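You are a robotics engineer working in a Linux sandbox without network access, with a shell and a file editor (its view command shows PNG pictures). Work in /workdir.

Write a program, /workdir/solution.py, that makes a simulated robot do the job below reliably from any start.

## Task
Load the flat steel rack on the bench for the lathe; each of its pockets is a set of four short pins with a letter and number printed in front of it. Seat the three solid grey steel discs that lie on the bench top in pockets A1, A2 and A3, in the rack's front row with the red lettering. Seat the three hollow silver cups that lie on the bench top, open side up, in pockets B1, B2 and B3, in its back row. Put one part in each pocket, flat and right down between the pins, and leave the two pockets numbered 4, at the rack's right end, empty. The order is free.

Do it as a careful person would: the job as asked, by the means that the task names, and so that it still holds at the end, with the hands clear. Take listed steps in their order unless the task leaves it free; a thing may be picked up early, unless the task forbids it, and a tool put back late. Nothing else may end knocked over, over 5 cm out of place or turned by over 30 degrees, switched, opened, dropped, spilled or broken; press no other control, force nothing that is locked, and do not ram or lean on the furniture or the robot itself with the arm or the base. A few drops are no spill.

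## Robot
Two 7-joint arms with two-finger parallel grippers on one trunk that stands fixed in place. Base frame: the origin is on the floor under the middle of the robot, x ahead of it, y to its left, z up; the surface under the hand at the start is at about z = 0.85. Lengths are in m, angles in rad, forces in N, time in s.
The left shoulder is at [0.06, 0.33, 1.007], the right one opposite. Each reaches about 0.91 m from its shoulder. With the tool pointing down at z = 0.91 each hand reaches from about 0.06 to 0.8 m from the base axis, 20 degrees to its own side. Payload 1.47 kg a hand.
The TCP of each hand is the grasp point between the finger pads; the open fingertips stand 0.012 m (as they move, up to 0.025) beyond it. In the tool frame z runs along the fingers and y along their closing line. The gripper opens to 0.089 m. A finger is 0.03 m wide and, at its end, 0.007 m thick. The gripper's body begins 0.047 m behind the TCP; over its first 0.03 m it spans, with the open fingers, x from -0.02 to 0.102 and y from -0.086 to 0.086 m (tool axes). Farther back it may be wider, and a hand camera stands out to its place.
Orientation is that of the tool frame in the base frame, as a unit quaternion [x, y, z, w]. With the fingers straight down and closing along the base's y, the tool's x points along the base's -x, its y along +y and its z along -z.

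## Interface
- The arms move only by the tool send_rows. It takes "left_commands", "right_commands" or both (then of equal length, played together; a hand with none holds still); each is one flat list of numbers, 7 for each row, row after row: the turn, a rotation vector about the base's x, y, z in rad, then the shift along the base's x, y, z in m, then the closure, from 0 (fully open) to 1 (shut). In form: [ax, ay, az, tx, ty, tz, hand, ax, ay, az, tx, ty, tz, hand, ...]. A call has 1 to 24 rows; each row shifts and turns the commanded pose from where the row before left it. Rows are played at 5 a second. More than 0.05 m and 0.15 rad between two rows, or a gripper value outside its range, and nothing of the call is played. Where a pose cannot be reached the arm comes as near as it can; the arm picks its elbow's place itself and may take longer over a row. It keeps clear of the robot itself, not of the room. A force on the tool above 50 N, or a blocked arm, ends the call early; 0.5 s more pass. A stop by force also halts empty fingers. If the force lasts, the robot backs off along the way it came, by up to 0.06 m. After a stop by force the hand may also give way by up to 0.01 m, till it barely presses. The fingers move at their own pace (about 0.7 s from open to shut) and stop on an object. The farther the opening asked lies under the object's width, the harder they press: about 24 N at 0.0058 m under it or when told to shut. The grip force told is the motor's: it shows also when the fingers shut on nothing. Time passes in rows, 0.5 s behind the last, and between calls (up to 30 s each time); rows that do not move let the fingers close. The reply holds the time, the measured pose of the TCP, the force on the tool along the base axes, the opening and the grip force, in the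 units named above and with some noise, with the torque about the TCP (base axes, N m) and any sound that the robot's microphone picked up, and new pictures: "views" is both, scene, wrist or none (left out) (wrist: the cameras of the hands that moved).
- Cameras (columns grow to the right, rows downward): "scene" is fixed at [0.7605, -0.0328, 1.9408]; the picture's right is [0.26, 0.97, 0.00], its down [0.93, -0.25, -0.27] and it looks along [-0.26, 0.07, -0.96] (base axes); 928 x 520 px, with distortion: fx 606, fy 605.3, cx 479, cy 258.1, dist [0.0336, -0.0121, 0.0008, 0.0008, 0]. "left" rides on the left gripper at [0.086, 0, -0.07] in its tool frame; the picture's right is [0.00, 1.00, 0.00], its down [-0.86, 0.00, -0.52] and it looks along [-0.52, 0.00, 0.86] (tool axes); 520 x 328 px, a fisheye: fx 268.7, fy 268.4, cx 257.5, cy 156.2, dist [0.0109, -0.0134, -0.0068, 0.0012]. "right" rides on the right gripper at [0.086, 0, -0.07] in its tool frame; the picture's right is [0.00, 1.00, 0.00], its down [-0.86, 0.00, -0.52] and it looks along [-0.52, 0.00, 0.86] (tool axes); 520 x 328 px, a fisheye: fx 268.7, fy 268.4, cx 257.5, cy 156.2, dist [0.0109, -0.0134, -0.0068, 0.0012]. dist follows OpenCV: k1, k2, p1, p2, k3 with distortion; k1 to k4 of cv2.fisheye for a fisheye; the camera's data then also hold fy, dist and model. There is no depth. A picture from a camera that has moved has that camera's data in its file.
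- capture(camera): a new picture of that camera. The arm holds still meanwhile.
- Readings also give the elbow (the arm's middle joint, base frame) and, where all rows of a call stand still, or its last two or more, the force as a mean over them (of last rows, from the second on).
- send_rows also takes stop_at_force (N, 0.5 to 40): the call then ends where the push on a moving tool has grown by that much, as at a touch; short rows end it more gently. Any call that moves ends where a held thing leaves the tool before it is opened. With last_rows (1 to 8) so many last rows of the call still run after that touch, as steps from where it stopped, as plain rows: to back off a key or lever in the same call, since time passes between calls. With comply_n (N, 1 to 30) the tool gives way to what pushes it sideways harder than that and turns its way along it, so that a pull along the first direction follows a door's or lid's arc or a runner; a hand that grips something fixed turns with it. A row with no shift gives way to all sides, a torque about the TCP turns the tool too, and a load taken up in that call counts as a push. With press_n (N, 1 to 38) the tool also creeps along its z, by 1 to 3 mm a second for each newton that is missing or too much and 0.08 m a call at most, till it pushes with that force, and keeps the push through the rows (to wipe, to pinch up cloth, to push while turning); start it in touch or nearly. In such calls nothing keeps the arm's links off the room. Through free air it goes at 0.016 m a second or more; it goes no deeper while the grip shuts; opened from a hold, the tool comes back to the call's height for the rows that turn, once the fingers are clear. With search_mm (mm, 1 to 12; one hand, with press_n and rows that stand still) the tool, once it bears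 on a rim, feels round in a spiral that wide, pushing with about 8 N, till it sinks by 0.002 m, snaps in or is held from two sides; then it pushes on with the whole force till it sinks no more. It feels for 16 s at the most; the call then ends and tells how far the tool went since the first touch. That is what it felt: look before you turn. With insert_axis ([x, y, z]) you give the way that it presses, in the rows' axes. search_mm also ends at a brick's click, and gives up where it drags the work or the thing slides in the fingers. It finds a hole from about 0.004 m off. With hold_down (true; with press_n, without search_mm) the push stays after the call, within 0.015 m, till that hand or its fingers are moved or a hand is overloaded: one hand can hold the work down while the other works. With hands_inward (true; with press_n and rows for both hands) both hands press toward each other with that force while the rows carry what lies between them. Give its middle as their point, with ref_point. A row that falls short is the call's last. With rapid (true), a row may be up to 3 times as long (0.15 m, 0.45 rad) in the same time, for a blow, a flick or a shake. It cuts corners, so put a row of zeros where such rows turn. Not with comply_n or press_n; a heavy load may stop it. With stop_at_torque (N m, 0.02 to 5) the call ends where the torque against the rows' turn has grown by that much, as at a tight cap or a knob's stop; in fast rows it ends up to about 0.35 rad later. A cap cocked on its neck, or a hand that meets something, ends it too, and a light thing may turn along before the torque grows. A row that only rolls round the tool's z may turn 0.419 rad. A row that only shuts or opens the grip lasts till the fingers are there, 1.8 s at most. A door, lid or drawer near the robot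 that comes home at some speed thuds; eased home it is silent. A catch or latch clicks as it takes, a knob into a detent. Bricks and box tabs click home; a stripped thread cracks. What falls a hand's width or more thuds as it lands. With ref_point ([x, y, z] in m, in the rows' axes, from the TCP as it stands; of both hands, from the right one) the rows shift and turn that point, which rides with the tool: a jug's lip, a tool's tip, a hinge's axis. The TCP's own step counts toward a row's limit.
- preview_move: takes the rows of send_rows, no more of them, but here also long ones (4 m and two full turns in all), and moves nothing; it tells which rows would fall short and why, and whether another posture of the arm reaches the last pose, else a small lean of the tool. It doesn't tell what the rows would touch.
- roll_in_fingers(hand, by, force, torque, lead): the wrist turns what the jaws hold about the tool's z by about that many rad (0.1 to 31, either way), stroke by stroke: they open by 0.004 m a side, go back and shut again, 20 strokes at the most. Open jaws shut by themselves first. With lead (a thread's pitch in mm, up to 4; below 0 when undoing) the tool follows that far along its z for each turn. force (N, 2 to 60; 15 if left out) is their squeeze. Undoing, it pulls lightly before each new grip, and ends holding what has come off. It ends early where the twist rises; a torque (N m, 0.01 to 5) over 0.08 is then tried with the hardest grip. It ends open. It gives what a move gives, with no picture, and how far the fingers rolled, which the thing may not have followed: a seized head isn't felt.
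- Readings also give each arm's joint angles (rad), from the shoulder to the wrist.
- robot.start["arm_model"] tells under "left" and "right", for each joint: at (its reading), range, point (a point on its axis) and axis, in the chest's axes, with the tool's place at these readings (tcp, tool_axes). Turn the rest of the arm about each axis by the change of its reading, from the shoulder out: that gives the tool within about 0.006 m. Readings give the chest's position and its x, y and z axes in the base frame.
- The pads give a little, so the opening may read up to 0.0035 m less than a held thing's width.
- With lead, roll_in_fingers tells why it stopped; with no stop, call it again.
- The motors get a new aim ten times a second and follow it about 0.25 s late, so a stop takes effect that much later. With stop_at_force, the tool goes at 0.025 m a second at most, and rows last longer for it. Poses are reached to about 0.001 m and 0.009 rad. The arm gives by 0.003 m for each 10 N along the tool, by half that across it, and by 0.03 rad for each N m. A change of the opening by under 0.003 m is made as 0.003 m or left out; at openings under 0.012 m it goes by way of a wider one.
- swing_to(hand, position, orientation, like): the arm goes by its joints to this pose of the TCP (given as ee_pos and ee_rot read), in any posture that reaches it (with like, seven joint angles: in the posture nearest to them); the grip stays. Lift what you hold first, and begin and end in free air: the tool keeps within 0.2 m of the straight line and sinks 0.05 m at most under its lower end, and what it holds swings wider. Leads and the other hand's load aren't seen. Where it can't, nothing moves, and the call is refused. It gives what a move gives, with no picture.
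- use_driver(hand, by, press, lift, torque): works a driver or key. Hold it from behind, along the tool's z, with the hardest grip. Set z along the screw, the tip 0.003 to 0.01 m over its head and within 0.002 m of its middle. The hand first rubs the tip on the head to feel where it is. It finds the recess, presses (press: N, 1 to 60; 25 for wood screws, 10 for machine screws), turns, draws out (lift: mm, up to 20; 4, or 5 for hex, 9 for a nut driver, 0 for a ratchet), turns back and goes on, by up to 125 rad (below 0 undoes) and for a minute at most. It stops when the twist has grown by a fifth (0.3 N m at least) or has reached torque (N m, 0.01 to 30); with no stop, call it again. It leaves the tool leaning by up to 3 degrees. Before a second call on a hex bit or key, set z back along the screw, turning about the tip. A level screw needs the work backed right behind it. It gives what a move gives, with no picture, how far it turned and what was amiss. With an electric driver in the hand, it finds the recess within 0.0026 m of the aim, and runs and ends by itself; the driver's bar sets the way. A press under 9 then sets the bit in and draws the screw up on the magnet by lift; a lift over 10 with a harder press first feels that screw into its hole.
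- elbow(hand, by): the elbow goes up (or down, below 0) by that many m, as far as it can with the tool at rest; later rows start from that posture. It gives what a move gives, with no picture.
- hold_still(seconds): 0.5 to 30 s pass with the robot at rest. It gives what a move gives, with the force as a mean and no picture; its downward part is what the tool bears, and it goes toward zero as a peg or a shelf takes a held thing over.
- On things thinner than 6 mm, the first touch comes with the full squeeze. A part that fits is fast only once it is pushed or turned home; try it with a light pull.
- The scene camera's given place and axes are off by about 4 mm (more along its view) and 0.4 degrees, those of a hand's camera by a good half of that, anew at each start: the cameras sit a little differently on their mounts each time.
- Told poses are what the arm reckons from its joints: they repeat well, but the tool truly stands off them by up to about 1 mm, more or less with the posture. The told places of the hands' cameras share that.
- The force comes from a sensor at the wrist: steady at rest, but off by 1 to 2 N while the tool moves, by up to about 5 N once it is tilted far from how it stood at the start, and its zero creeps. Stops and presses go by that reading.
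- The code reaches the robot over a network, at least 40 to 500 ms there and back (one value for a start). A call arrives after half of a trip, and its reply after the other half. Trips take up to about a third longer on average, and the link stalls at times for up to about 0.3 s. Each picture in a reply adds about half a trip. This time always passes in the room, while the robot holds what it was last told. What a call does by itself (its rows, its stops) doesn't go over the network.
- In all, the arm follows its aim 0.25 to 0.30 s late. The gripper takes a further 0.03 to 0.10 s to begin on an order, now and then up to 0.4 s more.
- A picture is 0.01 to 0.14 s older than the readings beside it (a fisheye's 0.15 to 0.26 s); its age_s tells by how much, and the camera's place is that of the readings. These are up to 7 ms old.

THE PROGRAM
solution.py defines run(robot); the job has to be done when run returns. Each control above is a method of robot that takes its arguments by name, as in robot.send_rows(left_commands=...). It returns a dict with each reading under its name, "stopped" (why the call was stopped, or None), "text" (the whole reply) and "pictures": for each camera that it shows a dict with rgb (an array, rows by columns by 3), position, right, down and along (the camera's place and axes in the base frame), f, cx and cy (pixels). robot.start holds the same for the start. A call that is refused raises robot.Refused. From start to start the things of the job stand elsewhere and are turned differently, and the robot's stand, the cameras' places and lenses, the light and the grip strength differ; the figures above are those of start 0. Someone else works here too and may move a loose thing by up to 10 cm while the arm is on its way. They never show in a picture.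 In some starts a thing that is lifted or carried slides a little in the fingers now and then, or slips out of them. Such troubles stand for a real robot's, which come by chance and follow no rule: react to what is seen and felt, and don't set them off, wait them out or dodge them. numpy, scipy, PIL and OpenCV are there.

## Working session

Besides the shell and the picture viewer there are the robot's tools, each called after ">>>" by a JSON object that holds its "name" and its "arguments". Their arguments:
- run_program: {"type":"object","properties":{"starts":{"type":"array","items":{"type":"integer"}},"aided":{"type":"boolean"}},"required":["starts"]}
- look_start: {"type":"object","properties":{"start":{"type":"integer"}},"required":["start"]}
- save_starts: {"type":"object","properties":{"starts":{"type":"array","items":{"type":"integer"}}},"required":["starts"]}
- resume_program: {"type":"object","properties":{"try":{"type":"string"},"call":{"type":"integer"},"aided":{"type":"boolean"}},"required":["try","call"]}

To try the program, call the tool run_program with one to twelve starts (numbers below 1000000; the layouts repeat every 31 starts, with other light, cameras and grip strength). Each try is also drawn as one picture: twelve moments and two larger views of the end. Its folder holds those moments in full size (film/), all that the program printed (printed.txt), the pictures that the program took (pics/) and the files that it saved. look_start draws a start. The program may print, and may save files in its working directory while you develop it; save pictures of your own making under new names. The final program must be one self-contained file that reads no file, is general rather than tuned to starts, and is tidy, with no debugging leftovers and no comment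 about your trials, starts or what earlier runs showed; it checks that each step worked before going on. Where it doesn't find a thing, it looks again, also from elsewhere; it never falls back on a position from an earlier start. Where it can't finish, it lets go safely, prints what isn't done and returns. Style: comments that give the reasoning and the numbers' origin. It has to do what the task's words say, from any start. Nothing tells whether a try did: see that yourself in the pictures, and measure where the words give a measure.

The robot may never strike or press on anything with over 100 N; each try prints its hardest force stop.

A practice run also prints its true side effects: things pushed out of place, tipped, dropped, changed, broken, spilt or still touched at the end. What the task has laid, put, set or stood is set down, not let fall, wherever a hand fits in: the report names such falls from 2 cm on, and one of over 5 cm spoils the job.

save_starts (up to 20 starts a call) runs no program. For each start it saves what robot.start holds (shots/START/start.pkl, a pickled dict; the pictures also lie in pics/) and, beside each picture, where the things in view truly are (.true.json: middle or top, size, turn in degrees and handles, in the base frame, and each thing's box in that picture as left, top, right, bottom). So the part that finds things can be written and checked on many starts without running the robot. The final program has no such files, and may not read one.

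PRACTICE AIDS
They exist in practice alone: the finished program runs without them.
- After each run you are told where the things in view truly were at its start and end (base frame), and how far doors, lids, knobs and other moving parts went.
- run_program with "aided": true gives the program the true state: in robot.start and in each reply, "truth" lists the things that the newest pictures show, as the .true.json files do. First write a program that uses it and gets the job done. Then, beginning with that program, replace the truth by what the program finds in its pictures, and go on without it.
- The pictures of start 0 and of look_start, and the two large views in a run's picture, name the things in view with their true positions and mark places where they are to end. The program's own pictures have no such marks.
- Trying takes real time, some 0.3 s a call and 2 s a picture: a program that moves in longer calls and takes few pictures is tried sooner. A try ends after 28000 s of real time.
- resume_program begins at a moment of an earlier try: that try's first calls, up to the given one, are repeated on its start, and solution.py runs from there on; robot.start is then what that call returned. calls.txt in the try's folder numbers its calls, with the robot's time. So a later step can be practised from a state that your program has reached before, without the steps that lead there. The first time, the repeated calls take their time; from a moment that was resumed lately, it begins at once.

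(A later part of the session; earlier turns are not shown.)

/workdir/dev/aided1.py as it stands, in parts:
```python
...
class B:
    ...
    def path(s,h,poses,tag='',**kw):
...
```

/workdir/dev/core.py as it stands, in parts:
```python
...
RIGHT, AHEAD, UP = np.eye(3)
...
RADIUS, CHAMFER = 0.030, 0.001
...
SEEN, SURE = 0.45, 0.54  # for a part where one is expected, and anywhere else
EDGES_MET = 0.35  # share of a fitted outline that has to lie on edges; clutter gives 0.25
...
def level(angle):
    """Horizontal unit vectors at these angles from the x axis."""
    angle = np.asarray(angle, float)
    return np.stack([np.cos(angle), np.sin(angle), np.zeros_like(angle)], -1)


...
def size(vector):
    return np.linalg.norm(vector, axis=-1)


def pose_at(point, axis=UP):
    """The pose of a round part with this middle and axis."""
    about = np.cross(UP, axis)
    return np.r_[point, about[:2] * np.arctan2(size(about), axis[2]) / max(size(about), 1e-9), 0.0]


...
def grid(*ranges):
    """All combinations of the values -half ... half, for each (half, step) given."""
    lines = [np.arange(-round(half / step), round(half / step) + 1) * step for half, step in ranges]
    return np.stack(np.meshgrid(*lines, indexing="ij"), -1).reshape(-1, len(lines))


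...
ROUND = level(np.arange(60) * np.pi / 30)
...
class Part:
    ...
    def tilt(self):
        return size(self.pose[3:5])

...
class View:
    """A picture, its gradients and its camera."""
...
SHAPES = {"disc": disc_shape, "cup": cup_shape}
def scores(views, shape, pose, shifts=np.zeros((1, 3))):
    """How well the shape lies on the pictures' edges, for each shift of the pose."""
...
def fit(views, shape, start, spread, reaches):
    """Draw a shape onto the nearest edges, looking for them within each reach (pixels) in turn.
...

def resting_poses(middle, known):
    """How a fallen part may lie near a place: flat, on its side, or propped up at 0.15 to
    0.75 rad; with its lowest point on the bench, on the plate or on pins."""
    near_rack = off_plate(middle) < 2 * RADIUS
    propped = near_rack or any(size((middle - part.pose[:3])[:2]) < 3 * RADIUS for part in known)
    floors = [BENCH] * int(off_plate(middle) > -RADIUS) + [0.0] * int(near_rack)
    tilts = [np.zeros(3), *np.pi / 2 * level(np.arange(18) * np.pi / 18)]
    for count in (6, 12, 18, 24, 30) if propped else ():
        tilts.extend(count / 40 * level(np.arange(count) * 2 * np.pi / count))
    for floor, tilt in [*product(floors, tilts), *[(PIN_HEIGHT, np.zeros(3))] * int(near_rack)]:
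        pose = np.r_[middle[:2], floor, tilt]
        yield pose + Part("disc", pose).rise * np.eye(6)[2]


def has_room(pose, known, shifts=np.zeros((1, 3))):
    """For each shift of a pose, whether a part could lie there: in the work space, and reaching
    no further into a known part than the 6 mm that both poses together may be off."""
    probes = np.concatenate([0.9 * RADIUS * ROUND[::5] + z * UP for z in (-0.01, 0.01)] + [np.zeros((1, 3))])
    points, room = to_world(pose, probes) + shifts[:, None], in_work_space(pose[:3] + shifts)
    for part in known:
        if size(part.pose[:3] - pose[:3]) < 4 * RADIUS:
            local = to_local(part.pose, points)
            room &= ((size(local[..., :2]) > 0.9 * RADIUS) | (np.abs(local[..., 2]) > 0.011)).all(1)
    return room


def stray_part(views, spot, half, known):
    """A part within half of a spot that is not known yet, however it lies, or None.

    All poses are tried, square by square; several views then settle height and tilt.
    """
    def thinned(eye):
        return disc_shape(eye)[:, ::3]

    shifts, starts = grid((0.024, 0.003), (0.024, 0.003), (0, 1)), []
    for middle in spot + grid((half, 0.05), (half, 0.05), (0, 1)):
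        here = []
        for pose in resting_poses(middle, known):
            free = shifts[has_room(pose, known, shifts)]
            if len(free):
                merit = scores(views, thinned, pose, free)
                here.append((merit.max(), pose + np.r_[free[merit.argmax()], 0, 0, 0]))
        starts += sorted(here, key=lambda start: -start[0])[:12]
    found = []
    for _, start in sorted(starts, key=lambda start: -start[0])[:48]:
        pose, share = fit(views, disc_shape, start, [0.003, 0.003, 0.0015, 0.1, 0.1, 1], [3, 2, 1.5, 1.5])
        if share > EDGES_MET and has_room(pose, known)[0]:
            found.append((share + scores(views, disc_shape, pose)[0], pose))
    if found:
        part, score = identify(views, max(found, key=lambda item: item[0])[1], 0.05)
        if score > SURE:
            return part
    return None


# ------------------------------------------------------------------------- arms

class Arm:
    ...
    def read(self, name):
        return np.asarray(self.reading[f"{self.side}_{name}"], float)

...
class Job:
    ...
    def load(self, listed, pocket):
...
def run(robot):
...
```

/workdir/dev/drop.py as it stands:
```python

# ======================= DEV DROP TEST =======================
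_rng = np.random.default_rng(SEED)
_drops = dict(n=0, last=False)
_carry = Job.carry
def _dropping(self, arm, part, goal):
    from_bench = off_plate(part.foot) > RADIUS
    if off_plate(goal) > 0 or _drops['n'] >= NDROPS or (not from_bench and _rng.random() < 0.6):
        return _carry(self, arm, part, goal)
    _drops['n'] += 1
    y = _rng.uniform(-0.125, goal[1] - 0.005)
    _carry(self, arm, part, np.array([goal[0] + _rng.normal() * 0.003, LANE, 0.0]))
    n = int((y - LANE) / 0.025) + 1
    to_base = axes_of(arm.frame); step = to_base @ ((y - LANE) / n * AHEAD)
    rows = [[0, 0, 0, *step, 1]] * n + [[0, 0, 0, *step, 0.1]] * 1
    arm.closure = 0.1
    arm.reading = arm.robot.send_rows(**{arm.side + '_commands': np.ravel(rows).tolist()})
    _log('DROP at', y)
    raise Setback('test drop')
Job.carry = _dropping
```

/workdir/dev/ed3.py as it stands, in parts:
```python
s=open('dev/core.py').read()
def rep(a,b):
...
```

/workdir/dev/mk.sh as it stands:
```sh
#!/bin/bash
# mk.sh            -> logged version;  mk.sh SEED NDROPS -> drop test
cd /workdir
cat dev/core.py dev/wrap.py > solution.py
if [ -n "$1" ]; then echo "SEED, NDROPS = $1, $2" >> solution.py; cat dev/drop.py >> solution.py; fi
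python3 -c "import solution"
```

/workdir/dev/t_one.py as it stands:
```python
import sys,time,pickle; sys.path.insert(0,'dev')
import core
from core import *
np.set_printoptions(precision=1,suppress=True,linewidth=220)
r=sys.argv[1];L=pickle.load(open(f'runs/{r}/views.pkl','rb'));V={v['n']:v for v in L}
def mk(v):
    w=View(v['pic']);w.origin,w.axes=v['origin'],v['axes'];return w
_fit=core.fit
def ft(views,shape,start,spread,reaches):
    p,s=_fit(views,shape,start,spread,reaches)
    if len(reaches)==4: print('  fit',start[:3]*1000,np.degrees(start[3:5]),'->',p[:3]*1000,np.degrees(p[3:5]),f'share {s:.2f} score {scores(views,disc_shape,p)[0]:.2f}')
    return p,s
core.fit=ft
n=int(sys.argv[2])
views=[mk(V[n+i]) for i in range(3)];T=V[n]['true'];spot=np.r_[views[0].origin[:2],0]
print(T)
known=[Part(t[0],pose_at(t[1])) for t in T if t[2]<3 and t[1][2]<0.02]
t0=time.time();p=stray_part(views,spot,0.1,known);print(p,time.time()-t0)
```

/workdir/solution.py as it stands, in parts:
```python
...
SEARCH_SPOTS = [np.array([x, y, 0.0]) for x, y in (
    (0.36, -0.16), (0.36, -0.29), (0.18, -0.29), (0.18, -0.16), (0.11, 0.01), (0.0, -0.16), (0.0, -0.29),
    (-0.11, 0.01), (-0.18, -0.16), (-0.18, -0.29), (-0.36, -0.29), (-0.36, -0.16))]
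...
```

```bash
cd /workdir; export OMP_NUM_THREADS=1 OPENBLAS_NUM_THREADS=1; python3 - <<'EOF'
s=open('dev/core.py').read()
a='''    probes = np.concatenate([0.9 * RADIUS * ROUND[::5] + z * UP for z in (-0.01, 0.01)] + [np.zeros((1, 3))])
'''
b='''    probes = np.concatenate([radius * ROUND[::step] + z * UP
                             for radius, step in ((0.027, 5), (0.012, 15)) for z in (-0.01, 0.01)])
'''
assert a in s
s=s.replace(a,b).replace("(size(local[..., :2]) > 0.9 * RADIUS)","(size(local[..., :2]) > 0.027)")
open('dev/core.py','w').write(s)
s=open('dev/t_one.py').read()
s=s.replace("t0=time.time();p=stray_part(views,spot,0.1,known);print(p,time.time()-t0)","import cProfile,pstats\ncProfile.run('p=stray_part(views,spot,0.1,known)','/tmp/prof');print(p);pstats.Stats('/tmp/prof').sort_stats('tottime').print_stats(8)")
s=s.replace("print(T)","print([(k,c*1000,t) for k,c,t in T])")
open('dev/t_one.py','w').write(s)
EOF
python3 dev/t_one.py 007_start1 50 | cut -c1-150
```

```text
[('cup', array([-167.,  -44.,   26.]), 27), ('cup', array([-53., -47.,  23.]), 19), ('cup', array([  17., -146.,   18.]), 90), ('disc', array([-406., 
  fit [-54.1 -48.1  18.3] [ 4.3 -7.4] -> [-53.9 -47.9  18.6] [ 5.4 -6.6] share 0.51 score 0.80
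  fit [-54.1 -45.1  25.7] [ 19.8 -16.6] -> [-53.7 -46.   24.8] [ 20.8 -14.9] share 0.64 score 0.83
  fit [-54.1 -48.1  22.2] [14.9 -8.6] -> [-53.3 -46.6  22.9] [ 15.9 -11.3] share 0.70 score 0.86
  fit [-51.1 -48.1  22.2] [  8.6 -14.9] -> [-52.5 -46.9  22. ] [ 12.1 -14.8] share 0.70 score 0.90
  fit [-51.1 -48.1  25.7] [  4.5 -25.4] -> [-51.9 -49.2  25.7] [  5.7 -23. ] share 0.46 score 0.78
  fit [-51.1 -48.1  18.3] [8.6 0. ] -> [-51.6 -47.5  18.2] [ 9.1 -0. ] share 0.52 score 0.75
  fit [-51.1 -48.1  25.7] [ 12.9 -22.3] -> [-52.1 -48.3  25.5] [ 11.8 -21.7] share 0.48 score 0.78
  fit [-51.1 -48.1  22.2] [ -0.  -17.2] -> [-52.4 -48.9  22.2] [  1.7 -16.3] share 0.54 score 0.85
  fit [-57.1 -45.1  22.2] [17.2  0. ] -> [-56.9 -45.1  21.9] [18.3  0.1] share 0.41 score 0.73
  fit [-54.1 -45.1  25.7] [24.2 -8.8] -> [-54.4 -46.   25.6] [ 22.2 -11.4] share 0.59 score 0.81
  fit [-57.1 -45.1  25.7] [25.8  0. ] -> [-56.7 -45.4  25.4] [24.4 -0.3] share 0.44 score 0.72
  fit [-166.1  -45.1   18.3] [4.3 7.4] -> [-165.8  -44.6   18.3] [5.5 7.8] share 0.45 score 0.71
  fit [-48.1 -48.1  14. ] [0. 0.] -> [-47.9 -47.9  14.1] [ 1.6 -1.9] share 0.48 score 0.74
  fit [-166.1  -45.1   18.3] [8.6 0. ] -> [-165.7  -44.7   18.2] [9.5 0.7] share 0.43 score 0.68
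  fit [-166.1  -45.1   18.3] [ 4.3 -7.4] -> [-166.1  -45.6   18.2] [ 4.  -8.8] share 0.35 score 0.67
  fit [-166.1  -45.1   22.2] [14.9  8.6] -> [-166.3  -44.6   22.1] [16.9  7.9] share 0.41 score 0.71
  fit [-169.1  -45.1   18.3] [-4.3  7.4] -> [-169.2  -44.7   18.2] [-4.7  5.8] share 0.46 score 0.67
  fit [-169.1  -45.1   14. ] [0. 0.] -> [-170.1  -44.9   14.3] [0.1 0.4] share 0.41 score 0.67
  fit [-169.1  -42.1   25.7] [24.2 -8.8] -> [-168.7  -42.5   25.4] [ 23.4 -10.1] share 0.36 score 0.67
  fit [-166.1  -45.1   22.2] [ -0.  -17.2] -> [-166.2  -44.9   22.4] [  0.5 -19. ] share 0.36 score 0.66
  fit [-169.1  -42.1   22.2] [14.9 -8.6] -> [-169.3  -42.4   22.1] [15.3 -6.6] share 0.44 score 0.66
  fit [-169.1  -45.1   25.7] [24.2  8.8] -> [-168.8  -45.    25.8] [24.1  8.6] share 0.43 score 0.65
  fit [-166.1  -42.1   18.3] [-4.3 -7.4] -> [-165.8  -42.    18.4] [-5. -8.] share 0.42 score 0.63
  fit [-169.1  -45.1   18.3] [-8.6  0. ] -> [-169.   -45.1   18.4] [-6.9  1.1] share 0.40 score 0.67
  fit [-169.1  -86.1   18. ] [-84.6  30.8] -> [-169.6  -86.4   18. ] [-85.8  30.5] share 0.21 score 0.38
  fit [-57.1 -86.1  18. ] [90.  0.] -> [-57.1 -85.6  18. ] [90.5 -2.3] share 0.26 score 0.32
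  fit [-184.1  -86.1   18. ] [90.  0.] -> [-184.1  -86.4   18. ] [90.3  1.1] share 0.24 score 0.31
  fit [-63.1 -68.1  18.7] [-39.3  17.5] -> [-62.7 -68.2  18.6] [-38.6  18.5] share 0.17 score 0.28
  fit [-54.1 -89.1  18. ] [-88.6  15.6] -> [-54.3 -89.   18. ] [-88.7  15.1] share 0.20 score 0.27
  fit [-204.1  -77.1   10.2] [-14.9  -8.6] -> [-203.6  -77.3   10.2] [-16.  -8.] share 0.17 score 0.28
  fit [-66.1 -68.1  30.7] [-34.8 -25.3] -> [-66.5 -68.1  30.6] [-35.2 -26.2] share 0.16 score 0.26
  fit [-60.1 -68.1  28.5] [-33.2   8.9] -> [-60.  -68.4  28.4] [-33.7   9.5] share 0.19 score 0.26
  fit [-201.1  -80.1   13.7] [-12.9  22.3] -> [-201.4  -79.3   13.7] [-12.7  22.5] share 0.13 score 0.26
  fit [-160.1  -86.1   30. ] [90.  0.] -> [-159.9  -86.3   29.8] [89.   0.9] share 0.23 score 0.30
  fit [-51.1 -83.1  18. ] [84.6 30.8] -> [-51.3 -83.5  17.9] [84.3 30.8] share 0.17 score 0.28
  fit [-66.1 -68.1  16.5] [-33.2  -8.9] -> [-65.6 -69.   16.7] [-33.3  -9. ] share 0.14 score 0.18
  fit [-66.1 -68.1  25.7] [-19.8 -16.6] -> [-66.7 -68.4  25.6] [-20.7 -17.6] share 0.15 score 0.25
  fit [-192.1  -86.1   18. ] [90.  0.] -> [-192.4  -86.9   18.1] [89.2 -0.3] share 0.29 score 0.33
  fit [-201.1  -80.1   16.5] [-24.3  24.3] -> [-201.5  -80.3   16.6] [-25.8  24. ] share 0.15 score 0.26
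  fit [-57.1 -71.1  18.7] [-42.    8.9] -> [-57.4 -70.6  18.8] [-42.4   9. ] share 0.21 score 0.26
  fit [-245.1  -18.1   18.7] [  4.5 -42.7] -> [-245.2  -17.6   18.7] [  4.3 -43.4] share 0.20 score 0.24
  fit [-63.1 -68.1  28.5] [-29.8  17.2] -> [-63.3 -68.4  28.6] [-29.1  17. ] share 0.18 score 0.24
  fit [-66.1 -71.1  25.7] [-12.9 -22.3] -> [-66.2 -70.6  25.5] [-11.7 -21.4] share 0.15 score 0.26
  fit [-166.1  -68.1   28.5] [-33.2   8.9] -> [-165.9  -68.4   28.3] [-33.4   8.2] share 0.13 score 0.24
  fit [-245.1  -21.1   18.7] [ -4.5 -42.7] -> [-245.3  -20.8   18.7] [ -3.4 -43.2] share 0.20 score 0.22
  fit [-204.1  -80.1   10.2] [-8.6 14.9] -> [-204.2  -79.9   10.2] [-8.4 16.2] share 0.17 score 0.27
  fit [-69.1 -86.1  30. ] [90.  0.] -> [-69.5 -86.4  30. ] [87.5  1. ] share 0.24 score 0.30
  fit [ -72.1 -118.1   18. ] [90.  0.] -> [ -72.3 -118.    18. ] [89.2  2.3] share 0.20 score 0.32
Part(kind='cup', pose=array([-0.1, -0. ,  0. ,  0.2, -0.2, -0. ]), failed=[])
Sat Dec 26 13:31:54 2026    /tmp/prof

         4563764 function calls (4563284 primitive calls) in 47.976 seconds

   Ordered by: internal time
   List reduced from 190 to 8 due to restriction <8>

   ncalls  tottime  percall  cumtime  percall filename:lineno(function)
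    46215   14.082    0.000   17.267    0.000 /workdir/dev/core.py:221(project)
   105278    4.206    0.000    4.206    0.000 {method 'reduce' of 'numpy.ufunc' objects}
     4575    3.718    0.001   43.136    0.009 /workdir/dev/core.py:354(scores)
    14985    3.071    0.000    3.071    0.000 {remap}
   130176    2.638    0.000    2.638    0.000 /workdir/dev/core.py:78(turn)
    14985    1.871    0.000    5.409    0.000 /workdir/dev/core.py:239(shows)
    13725    1.633    0.000   10.442    0.001 /workdir/dev/core.py:254(match)
```

```bash
cd /workdir; export OMP_NUM_THREADS=1 OPENBLAS_NUM_THREADS=1; cat > dev/ed4.py <<'EOF'
s=open('dev/core.py').read()
def rep(a,b):
    global s
    assert s.count(a)==1,(s.count(a),a)
    s=s.replace(a,b)
def between(a,b,new):
    global s
    i=s.index(a); j=s.index(b,i)
    s=s[:i]+new+s[j:]
rep('''def resting_poses(middle, known):
    """How a fallen part may lie near a place: flat, on its side, or propped up at 0.15 to
    0.75 rad; with its lowest point on the bench, on the plate or on pins."""
''','''def resting_poses(middle, known, step):
    """How a fallen part may lie near a place: flat, on its side, or propped up by 0.75 rad at
    most, in these steps; with its lowest point on the bench, on the plate or on pins."""
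''')
rep('''    for count in (6, 12, 18, 24, 30) if propped else ():
        tilts.extend(count / 40 * level(np.arange(count) * 2 * np.pi / count))
''','''    for ring in range(1, int(0.76 / step) + 1) if propped else ():
        tilts.extend(ring * step * level(np.arange(6 * ring) * np.pi / (3 * ring)))
''')
between('''def stray_part(views, spot, half, known):''','''# ------------------------------------------------------------------------- arms''','''def try_poses(views, kind, middles, span, step, known):
    """Try every resting pose within span of these places; returns the part that fits best,
    its score and the share of its outline that lies on edges."""
    def thinned(eye):
        return SHAPES[kind](eye)[:, ::3]

    shifts, starts, found = grid((span, 0.003), (span, 0.003), (0, 1)), [], []
    for middle in middles:
        here = []
        for pose in resting_poses(middle, known, step):
            free = shifts[has_room(pose, known, shifts)]
            if len(free):
                merit = scores(views, thinned, pose, free)
                here.append((merit.max(), pose + np.r_[free[merit.argmax()], 0, 0, 0]))
        starts += sorted(here, key=lambda start: -start[0])[:max(4, 24 // len(middles))]
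    for _, start in sorted(starts, key=lambda start: -start[0])[:24]:
        pose, share = fit(views, SHAPES[kind], start, [0.003, 0.003, 0.0015, 0.1, 0.1, 1], [3, 2, 1.5, 1.5])
        if has_room(pose, known)[0]:
            found.append((Part(kind, pose), scores(views, SHAPES[kind], pose)[0], share))
    return max(found, key=lambda item: item[1] + item[2], default=(None, 0.0, 0.0))


def stray_part(views, spot, half, known):
    """A part within half of a spot that is not known yet, however it lies, or None. It is
    sought coarsely by its outside; then finely, where several views settle height and tilt."""
    rough, score, _ = try_poses(views, "disc", spot + grid((half, 0.05), (half, 0.05), (0, 1)), 0.024, 0.3, known)
    if score < SEEN:
        return None
    part, score, share = try_poses(views, "cup", [rough.pose[:3]], 0.012, 0.15, known)
    if part is None or scores(views, bore_shape, part.pose)[0] < SEEN:
        part, score, share = try_poses(views, "disc", [rough.pose[:3]], 0.012, 0.15, known)
    return part if score > SURE and share > EDGES_MET else None


''')
open('dev/core.py','w').write(s)
EOF
python3 dev/ed4.py; cat > dev/t_stray.py <<'EOF'
import sys,time,pickle; sys.path.insert(0,'dev')
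import core
from core import *
np.set_printoptions(precision=1,suppress=True,linewidth=220)
r=sys.argv[1];L=pickle.load(open(f'runs/{r}/views.pkl','rb'));V={v['n']:v for v in L}
def mk(v):
    w=View(v['pic']);w.origin,w.axes=v['origin'],v['axes'];return w
_tp=core.try_poses
def tp(views,*a):
    r=_tp(views,*a);msg.append('-' if r[0] is None else f'{r[0].kind} {r[1]:.2f}/{r[2]:.2f} b{scores(views,bore_shape,r[0].pose)[0]:.2f} t{np.degrees(r[0].tilt):.0f}');return r
core.try_poses=tp
for n in map(int,sys.argv[2].split(',')):
    views=[mk(V[n+i]) for i in range(3)];T=V[n]['true'];spot=np.r_[views[0].origin[:2],0]
    odd=[t for t in T if t[2]>3 or t[1][2]>0.02]
    tgt=min(odd,key=lambda t:size(t[1]-spot),default=None)
    if len(sys.argv)>3: tgt=min(T,key=lambda t:size(t[1]-spot))
    if tgt is not None and np.abs(tgt[1]-spot)[:2].max()>0.125: tgt=None
    known=[Part(t[0],pose_at(t[1])) for t in T if t is not tgt]
    t0=time.time();msg=[];p=stray_part(views,spot,0.1,known)
    print(n,f'{time.time()-t0:.0f}s','want',None if tgt is None else f'{tgt[0]} {(tgt[1]-spot)*1000} {tgt[2]}','got',None if p is None else f'{p.kind} {(p.pose[:3]-(tgt[1] if tgt else 0))*1000} {np.degrees(p.pose[3:5])}','|',' ; '.join(msg),flush=True)
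EOF
python3 dev/t_stray.py 007_start1 11,18,24,37,41,44,50,53,89 > dev/o1.txt & python3 dev/t_stray.py 008_start1 4,8,11,14,20,23,26,29;  python3 dev/t_stray.py 008_start1 4,8,11,20 any; wait; cat dev/o1.txt
```

```text
4 17s want None got None | disc 0.53/0.21 b0.39 t1 ; cup 0.50/0.25 b0.51 t1
8 8s want None got None | disc 0.31/0.20 b0.00 t89
11 12s want cup [-88.8  97.   18. ] 90 got None | disc 0.28/0.31 b0.04 t1
14 8s want None got None | disc 0.42/0.24 b0.42 t2
20 8s want None got None | disc 0.20/0.15 b0.00 t90
23 15s want None got None | disc 0.54/0.23 b0.49 t2 ; cup 0.51/0.23 b0.51 t0
26 17s want None got None | disc 0.21/0.16 b0.00 t88
29 13s want cup [16.3 11.4 18. ] 90 got disc [-0.6  0.1 -0.5] [91.9  6.4] | disc 0.65/0.58 b0.00 t92 ; cup 0.64/0.59 b0.00 t91 ; disc 0.65/0.58 b0.00 t92
4 14s want disc [ 0.2 -0.8  2. ] 0 got None | disc 0.94/0.81 b0.03 t1 ; cup 0.59/0.23 b0.50 t15
8 5s want disc [-0.3 -1.4  2. ] 0 got disc [-0.1  1.1 -0.5] [-2.  1.] | disc 0.88/0.74 b0.18 t2 ; cup 0.46/0.20 b0.37 t0 ; disc 0.88/0.74 b0.18 t2
11 8s want disc [-0.8 -0.   2. ] 0 got disc [0.4 0.5 0.1] [-1.5 -0. ] | disc 0.84/0.59 b0.06 t1 ; cup 0.36/0.15 b0.15 t1 ; disc 0.84/0.60 b0.07 t2
20 8s want disc [-75.7  46.4   2. ] 0 got disc [0.1 0.  0. ] [0.7 0.7] | disc 0.79/0.72 b0.15 t3 ; cup 0.46/0.25 b0.33 t1 ; disc 0.78/0.67 b0.12 t1
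11 17s want cup [-33.9 -72.6  18. ] 90 got disc [-0.3 -0.6 -0.9] [89.5  5.4] | disc 0.64/0.45 b0.00 t90 ; cup 0.64/0.51 b0.00 t90 ; disc 0.64/0.47 b0.00 t90
18 20s want cup [  2.6 -23.7  31. ] 0 got cup [-0.1  0.1 -0.7] [ 2.7 -0.4] | disc 0.88/0.72 b0.77 t1 ; cup 0.83/0.65 b0.80 t3
24 16s want cup [ -0.7 -16.8  23. ] 19 got cup [-0.4 -0.5 -1.2] [ 14.6 -11.4] | disc 0.69/0.49 b0.71 t17 ; cup 0.72/0.51 b0.71 t18
37 19s want cup [  0.6 -35.4  26. ] 27 got cup [-0.   0.1 -0.5] [26.2  0.2] | disc 0.71/0.46 b0.65 t20 ; cup 0.74/0.53 b0.73 t26
41 12s want None got None | disc 0.54/0.25 b0.40 t1 ; cup 0.51/0.25 b0.52 t1
44 6s want None got None | disc 0.29/0.13 b0.00 t90
50 18s want cup [-0.9 -1.9 26. ] 27 got cup [ 0.1  0.2 -0.3] [27. -1.] | disc 0.72/0.47 b0.61 t19 ; cup 0.77/0.59 b0.76 t27
53 5s want None got None | disc 0.41/0.15 b0.35 t2
89 13s want cup [ 2.5  1.4 26. ] 27 got cup [ 0.   0.5 -1. ] [27.1 -0.5] | disc 0.65/0.43 b0.50 t0 ; cup 0.76/0.58 b0.75 t27
```

```bash
cd /workdir; python3 - <<'EOF'
s=open('dev/core.py').read()
i=s.index('''    if score < SEEN:
        return None
    part, score, share = try_poses''');j=s.index('# ------------------------------------------------------------------------- arms')
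s=s[:i]+'''    for kind in ("cup", "disc") if score > SEEN else ():
        part, score, share = try_poses(views, kind, [rough.pose[:3]], 0.012, 0.15, known)
        if score > SURE and share > EDGES_MET and (kind == "disc" or scores(views, bore_shape, part.pose)[0] > SEEN):
            return part
    return None


'''+s[j:]
open('dev/core.py','w').write(s)
EOF
grep -n "def find" -B 18 -A 62 dev/core.py; sed -n '/^def identify/,/^def flat_parts/p' dev/core.py
```

```text
843-                    self.parts = parts_in_scene(view.refer_to(rack))[:6]
844-                return
845-        raise Setback("the rack is not to be seen")
846-
847-    def note(self, view, spot):
848-        """List the parts that lie flat on the bench round a spot; returns those not listed before."""
849-        new = []
850-        for seen in flat_parts(view, spot):
851-            part = self.listed_at(seen)
852-            if part is None:
853-                new.append(seen)
854-            elif not part.done:
855-                part.pose = seen.pose
856-                if size((seen.pose[:3] - view.origin)[:2]) < 0.08:  # from aside, a rim's glare may pass for a bore
857-                    part.kind = seen.kind
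858-        self.parts += new
859-        return new
860-
861:    def find(self, arm, kind, spot):
862-        """Look round a spot for a part that is not listed, at best of this kind, and list it."""
863-        def unlikeness(part):
864-            return size(part.pose[:2] - spot[:2]) + 0.1 * (part.kind != kind)
865-
866-        view, half = arm.look_at(spot), 0.1
867-        part = min((part for part in self.note(view, spot) if unlikeness(part) < 0.13), key=unlikeness, default=None)
868-        if part is not None:
869-            if all(size(part.pose[:2] - other.pose[:2]) > 2 * RADIUS + 0.002 for other in self.others(part)):
870-                return part
871-            self.parts.remove(part)  # it touches another part, so it may not lie flat after all
872-            spot, half = part.pose[:3], 0.0
873-        views = [view] + [arm.look_at(spot + [x, -0.025, 0]) for x in (-0.05, 0.05)]
874-        part = stray_part(views, spot, half, self.parts) or part
875-        if part is not None:
876-            if part.on_side:
877-                part = self.read_end(arm, kind, part)
878-            self.parts.append(part)
879-        return part
880-
881-    def read_end(self, arm, kind, part):
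882-        """From above, the two ends of a part on its side look alike, so look at the far one.
883-        If no bore shows there, it is the part that is sought, and a cup is open at the near end."""
884-        far = part.axis * np.copysign(1, part.axis[1])
885-        arm.travel(np.r_[part.pose[:2], LOOKOUT])
886-        arm.move(part.pose[:3] + (RADIUS + HOVER) * UP, tool(heading_of(far), LEAN_LIMITS[0]), 0.02)
887-        seen, _ = identify([arm.look()], pose_at(part.pose[:3], far), 0.05)
888-        arm.rise()
889-        if seen.kind == "cup" or kind == "disc":
890-            return Part(seen.kind, pose_at(part.pose[:3], far))
891-        return Part(kind, pose_at(part.pose[:3], -far))
892-
893-    def refind(self, arm, listed):
894-        """A part is listed anew where it is seen, or not at all."""
895-        self.parts.remove(listed)
896-        part = self.find(arm, listed.kind, listed.pose[:3])
897-        if part is not None:
898-            part.failed = listed.failed
899-        return part
900-
901-    def search(self, kind):
902-        """Seek a part of this kind: among those that the scene camera shows and that are not listed,
903-        among those that may have been taken for the other kind, and then all over."""
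904-        lacking = self.lacking(kind)
905-        unlisted = [seen for seen in parts_in_scene(self.scene().refer_to(self.rack)) if not self.listed_at(seen)]
906-        doubtful = [part for other in WANTED if other != kind for part in self.loose(other)]
907-        surplus = [part for part in doubtful if self.lacking(part.kind) < 0]
908-        for spot in [part.pose[:3] for part in surplus + unlisted + doubtful]:
909-            self.note(self.nearest_arm(spot).look_at(spot), spot)
910-            if self.lacking(kind) < lacking:
911-                return True
912-        for spot in SEARCH_SPOTS:
913-            self.find(self.nearest_arm(spot), kind, spot)
914-            if self.lacking(kind) < lacking:
915-                return True
916-        return False
917-
918-    # ---- planning
919-
920-    def route(self, start, goal):
921-        """From the bench a part goes along the lane and then straight in, to be over the
922-        pins for as short a way as can be."""
923-        if off_plate(start) < RADIUS or off_plate(goal) > 0:
def identify(views, pose, tilt):
    """The part whose outside fits this pose, and its score. A disc's outline fits a cup
    too, but then the edges of a bore show within it."""
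    pose, score = locate(views, "disc", [pose], 0.002, 0.003, tilt)
    if scores(views, bore_shape, pose)[0] < SEEN:
        return Part("disc", pose), score
    pose, score = locate(views, "cup", [pose], 0.002, 0.003, tilt)
    return Part("cup", pose), score


def flat_parts(view, spot):
```

```bash
cd /workdir; cat dev/t_scene2.py; dev/mk.sh; echo "_L['limit'] = 170" >> solution.py; cat >> solution.py <<'EOF'
SEARCH_SPOTS.insert(0, np.array([0.0, -0.16, 0.0]))
EOF
```

```text
import sys,time; sys.path.insert(0,'dev')
from core import *
from lib import load,rackframe
np.set_printoptions(precision=1,suppress=True,linewidth=220)
for s in range(40):
    d,t=load(s);o,u,v_=rackframe(t)
    t0=time.time()
    v=View(d['pictures']['scene'])
    x=search_rack(v);t1=time.time()
    if x is None: print(s,'NONE');continue
    v.refer_to(x);out=[]
    for p in parts_in_scene(v):
        top=p.pose[:3]+HEIGHT[p.kind]/2*UP
        face = sample(v.rgb, v.project(top + np.arange(0.012, 0.0255, 0.002)[:, None, None] * ROUND)).mean(-1)
        tt=[(k['name'][0],np.linalg.norm((np.array(k['centre'])-o)@np.array([u,v_]).T-p.pose[:2])) for k in t if k['name'] in('steel billet','turned bearing cup')]
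        k,e=min(tt,key=lambda a:a[1])
        out.append(f"{'ok' if (k=='s')==(p.kind=='disc') else 'WRONG'}-{k}{face.std()/face.mean():.2f}/{e*1000:.0f}" if e<0.02 else f"X({p.pose[0]:.2f},{p.pose[1]:.2f})")
    print(s,(x[:3]-o-[0,0,.862])*1000,f'{np.degrees(x[5]):.1f} {t1-t0:.1f}s {time.time()-t1:.1f}s',*out)
```

>>> {"name": "resume_program", "arguments": {"try": "007_start1", "call": 52, "aided": true}}

```text
start 1: the program crashed; ended at 442 s after 172 calls; force stops 0; side effects: bench cup is still touched; picture: runs/009_start1/film.png
truly, at the start (base frame, m): turned bearing cup middle [0.55, 0.2, 0.863], turned -90.0 degrees; rack pocket b1 top [0.765, 0.065, 0.862], turned -90.0 degrees; turned bearing cup middle [0.55, 0.04, 0.863], turned -90.0 degrees; rack pocket b2 top [0.765, -0.045, 0.862], turned -90.0 degrees; turned bearing cup middle [0.55, -0.12, 0.863], turned -90.0 degrees; rack pocket b3 top [0.765, -0.155, 0.862], turned -90.0 degrees; steel billet middle [0.552, 0.306, 0.864], turned -128.0 degrees; rack pocket a1 top [0.665, 0.065, 0.862], turned -90.0 degrees; steel billet middle [0.472, -0.205, 0.864], turned -167.0 degrees; rack pocket a2 top [0.665, -0.045, 0.862], turned -90.0 degrees; steel billet middle [0.557, -0.27, 0.864], turned -91.0 degrees; rack pocket a3 top [0.665, -0.155, 0.862], turned -90.0 degrees; parts scale tare button middle [0.639, 0.205, 0.869], slid to -0.0 (shut 0.0, open 0.002)
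truly, at the end (base frame, m): turned bearing cup middle [0.765, 0.065, 0.875], turned -90.0 degrees; rack pocket b1 top [0.765, 0.065, 0.862], turned -90.0 degrees; turned bearing cup middle [0.765, -0.046, 0.875], turned -94.0 degrees; rack pocket b2 top [0.765, -0.045, 0.862], turned -90.0 degrees; turned bearing cup middle [0.766, -0.155, 0.9], turned -45.0 degrees; rack pocket b3 top [0.765, -0.155, 0.862], turned -90.0 degrees; steel billet middle [0.552, 0.306, 0.864], turned -128.0 degrees; rack pocket a1 top [0.665, 0.065, 0.862], turned -90.0 degrees; steel billet middle [0.472, -0.205, 0.864], turned -167.0 degrees; rack pocket a2 top [0.665, -0.045, 0.862], turned -90.0 degrees; steel billet middle [0.557, -0.27, 0.864], turned -91.0 degrees; rack pocket a3 top [0.665, -0.155, 0.862], turned -90.0 degrees; inspection stamp middle [0.89, -0.165, 0.886], turned -82.0 degrees; bore plug gauge middle [0.89, -0.28, 0.907], turned -90.0 degrees; job card middle [0.895, -0.03, 0.85], turned -93.0 degrees; sponge middle [1.025, -0.115, 0.866]
truly, parts that move: parts scale tare button slides from 0 (shut) to 2 (open) mm: -0 at the start, -0 to -0 on the way, -0 at the end; gauge plunger slides from 0 (shut) to 80 (open) mm: -0 at the start, -0 to -0 on the way, -0 at the end; right bench drawer slides from 0 (shut) to 380 (open) mm: 0 at the start, 0 to 0 on the way, 0 at the end; left bench drawer slides from 0 (shut) to 380 (open) mm: 0 at the start, 0 to 0 on the way, 0 at the end; spray bottle trigger turns from 0 (shut) to 20 (open) degrees: -0 at the start, -0 to -0 on the way, -0 at the end
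Trying again: the cup lay on its side and has to be laid flat first
Traceback (most recent call last):
  File "solution.py", line 1256, in run
    try: _run(_Robot(robot))
         ~~~~^^^^^^^^^^^^^^^
  File "solution.py", line 1170, in run
    job.work()
    ~~~~~~~~^^
  File "solution.py", line 1153, in work
    self.fill(kind)
    ~~~~~~~~~^^^^^^
  File "solution.py", line 1143, in fill
    self.load(*self.next_move(kind))
    ~~~~~~~~~^^^^^^^^^^^^^^^^^^^^^^^
  File "solution.py", line 1227, in g
    try: r = f(*a, **k)
             ~^^^^^^^^^
  File "solution.py", line 1110, in load
    self.seat(arm, part, pocket)
    ~~~~~~~~~^^^^^^^^^^^^^^^^^^^
  File "solution.py", line 1064, in seat
    rack = self.sight(arm, part)
  File "solution.py", line 1041, in sight
    view = arm.look()
  File "solution.py", line 1227, in g
    try: r = f(*a, **k)
             ~^^^^^^^^^
  File "solution.py", line 691, in look
    self.rest()
    ~~~~~~~~~^^
  File "solution.py", line 687, in rest
    self.reading = self.robot.hold_still(seconds=0.5)
                   ~~~~~~~~~~~~~~~~~~~~~^^^^^^^^^^^^^
  File "solution.py", line 1210, in call
    if _L['calls'] > _L['limit']: raise RuntimeError('dev call limit')
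                                  ^^^^^^^^^^^^^^^^^^^^^^^^^^^^^^^^^^^^
RuntimeError: dev call limit
```

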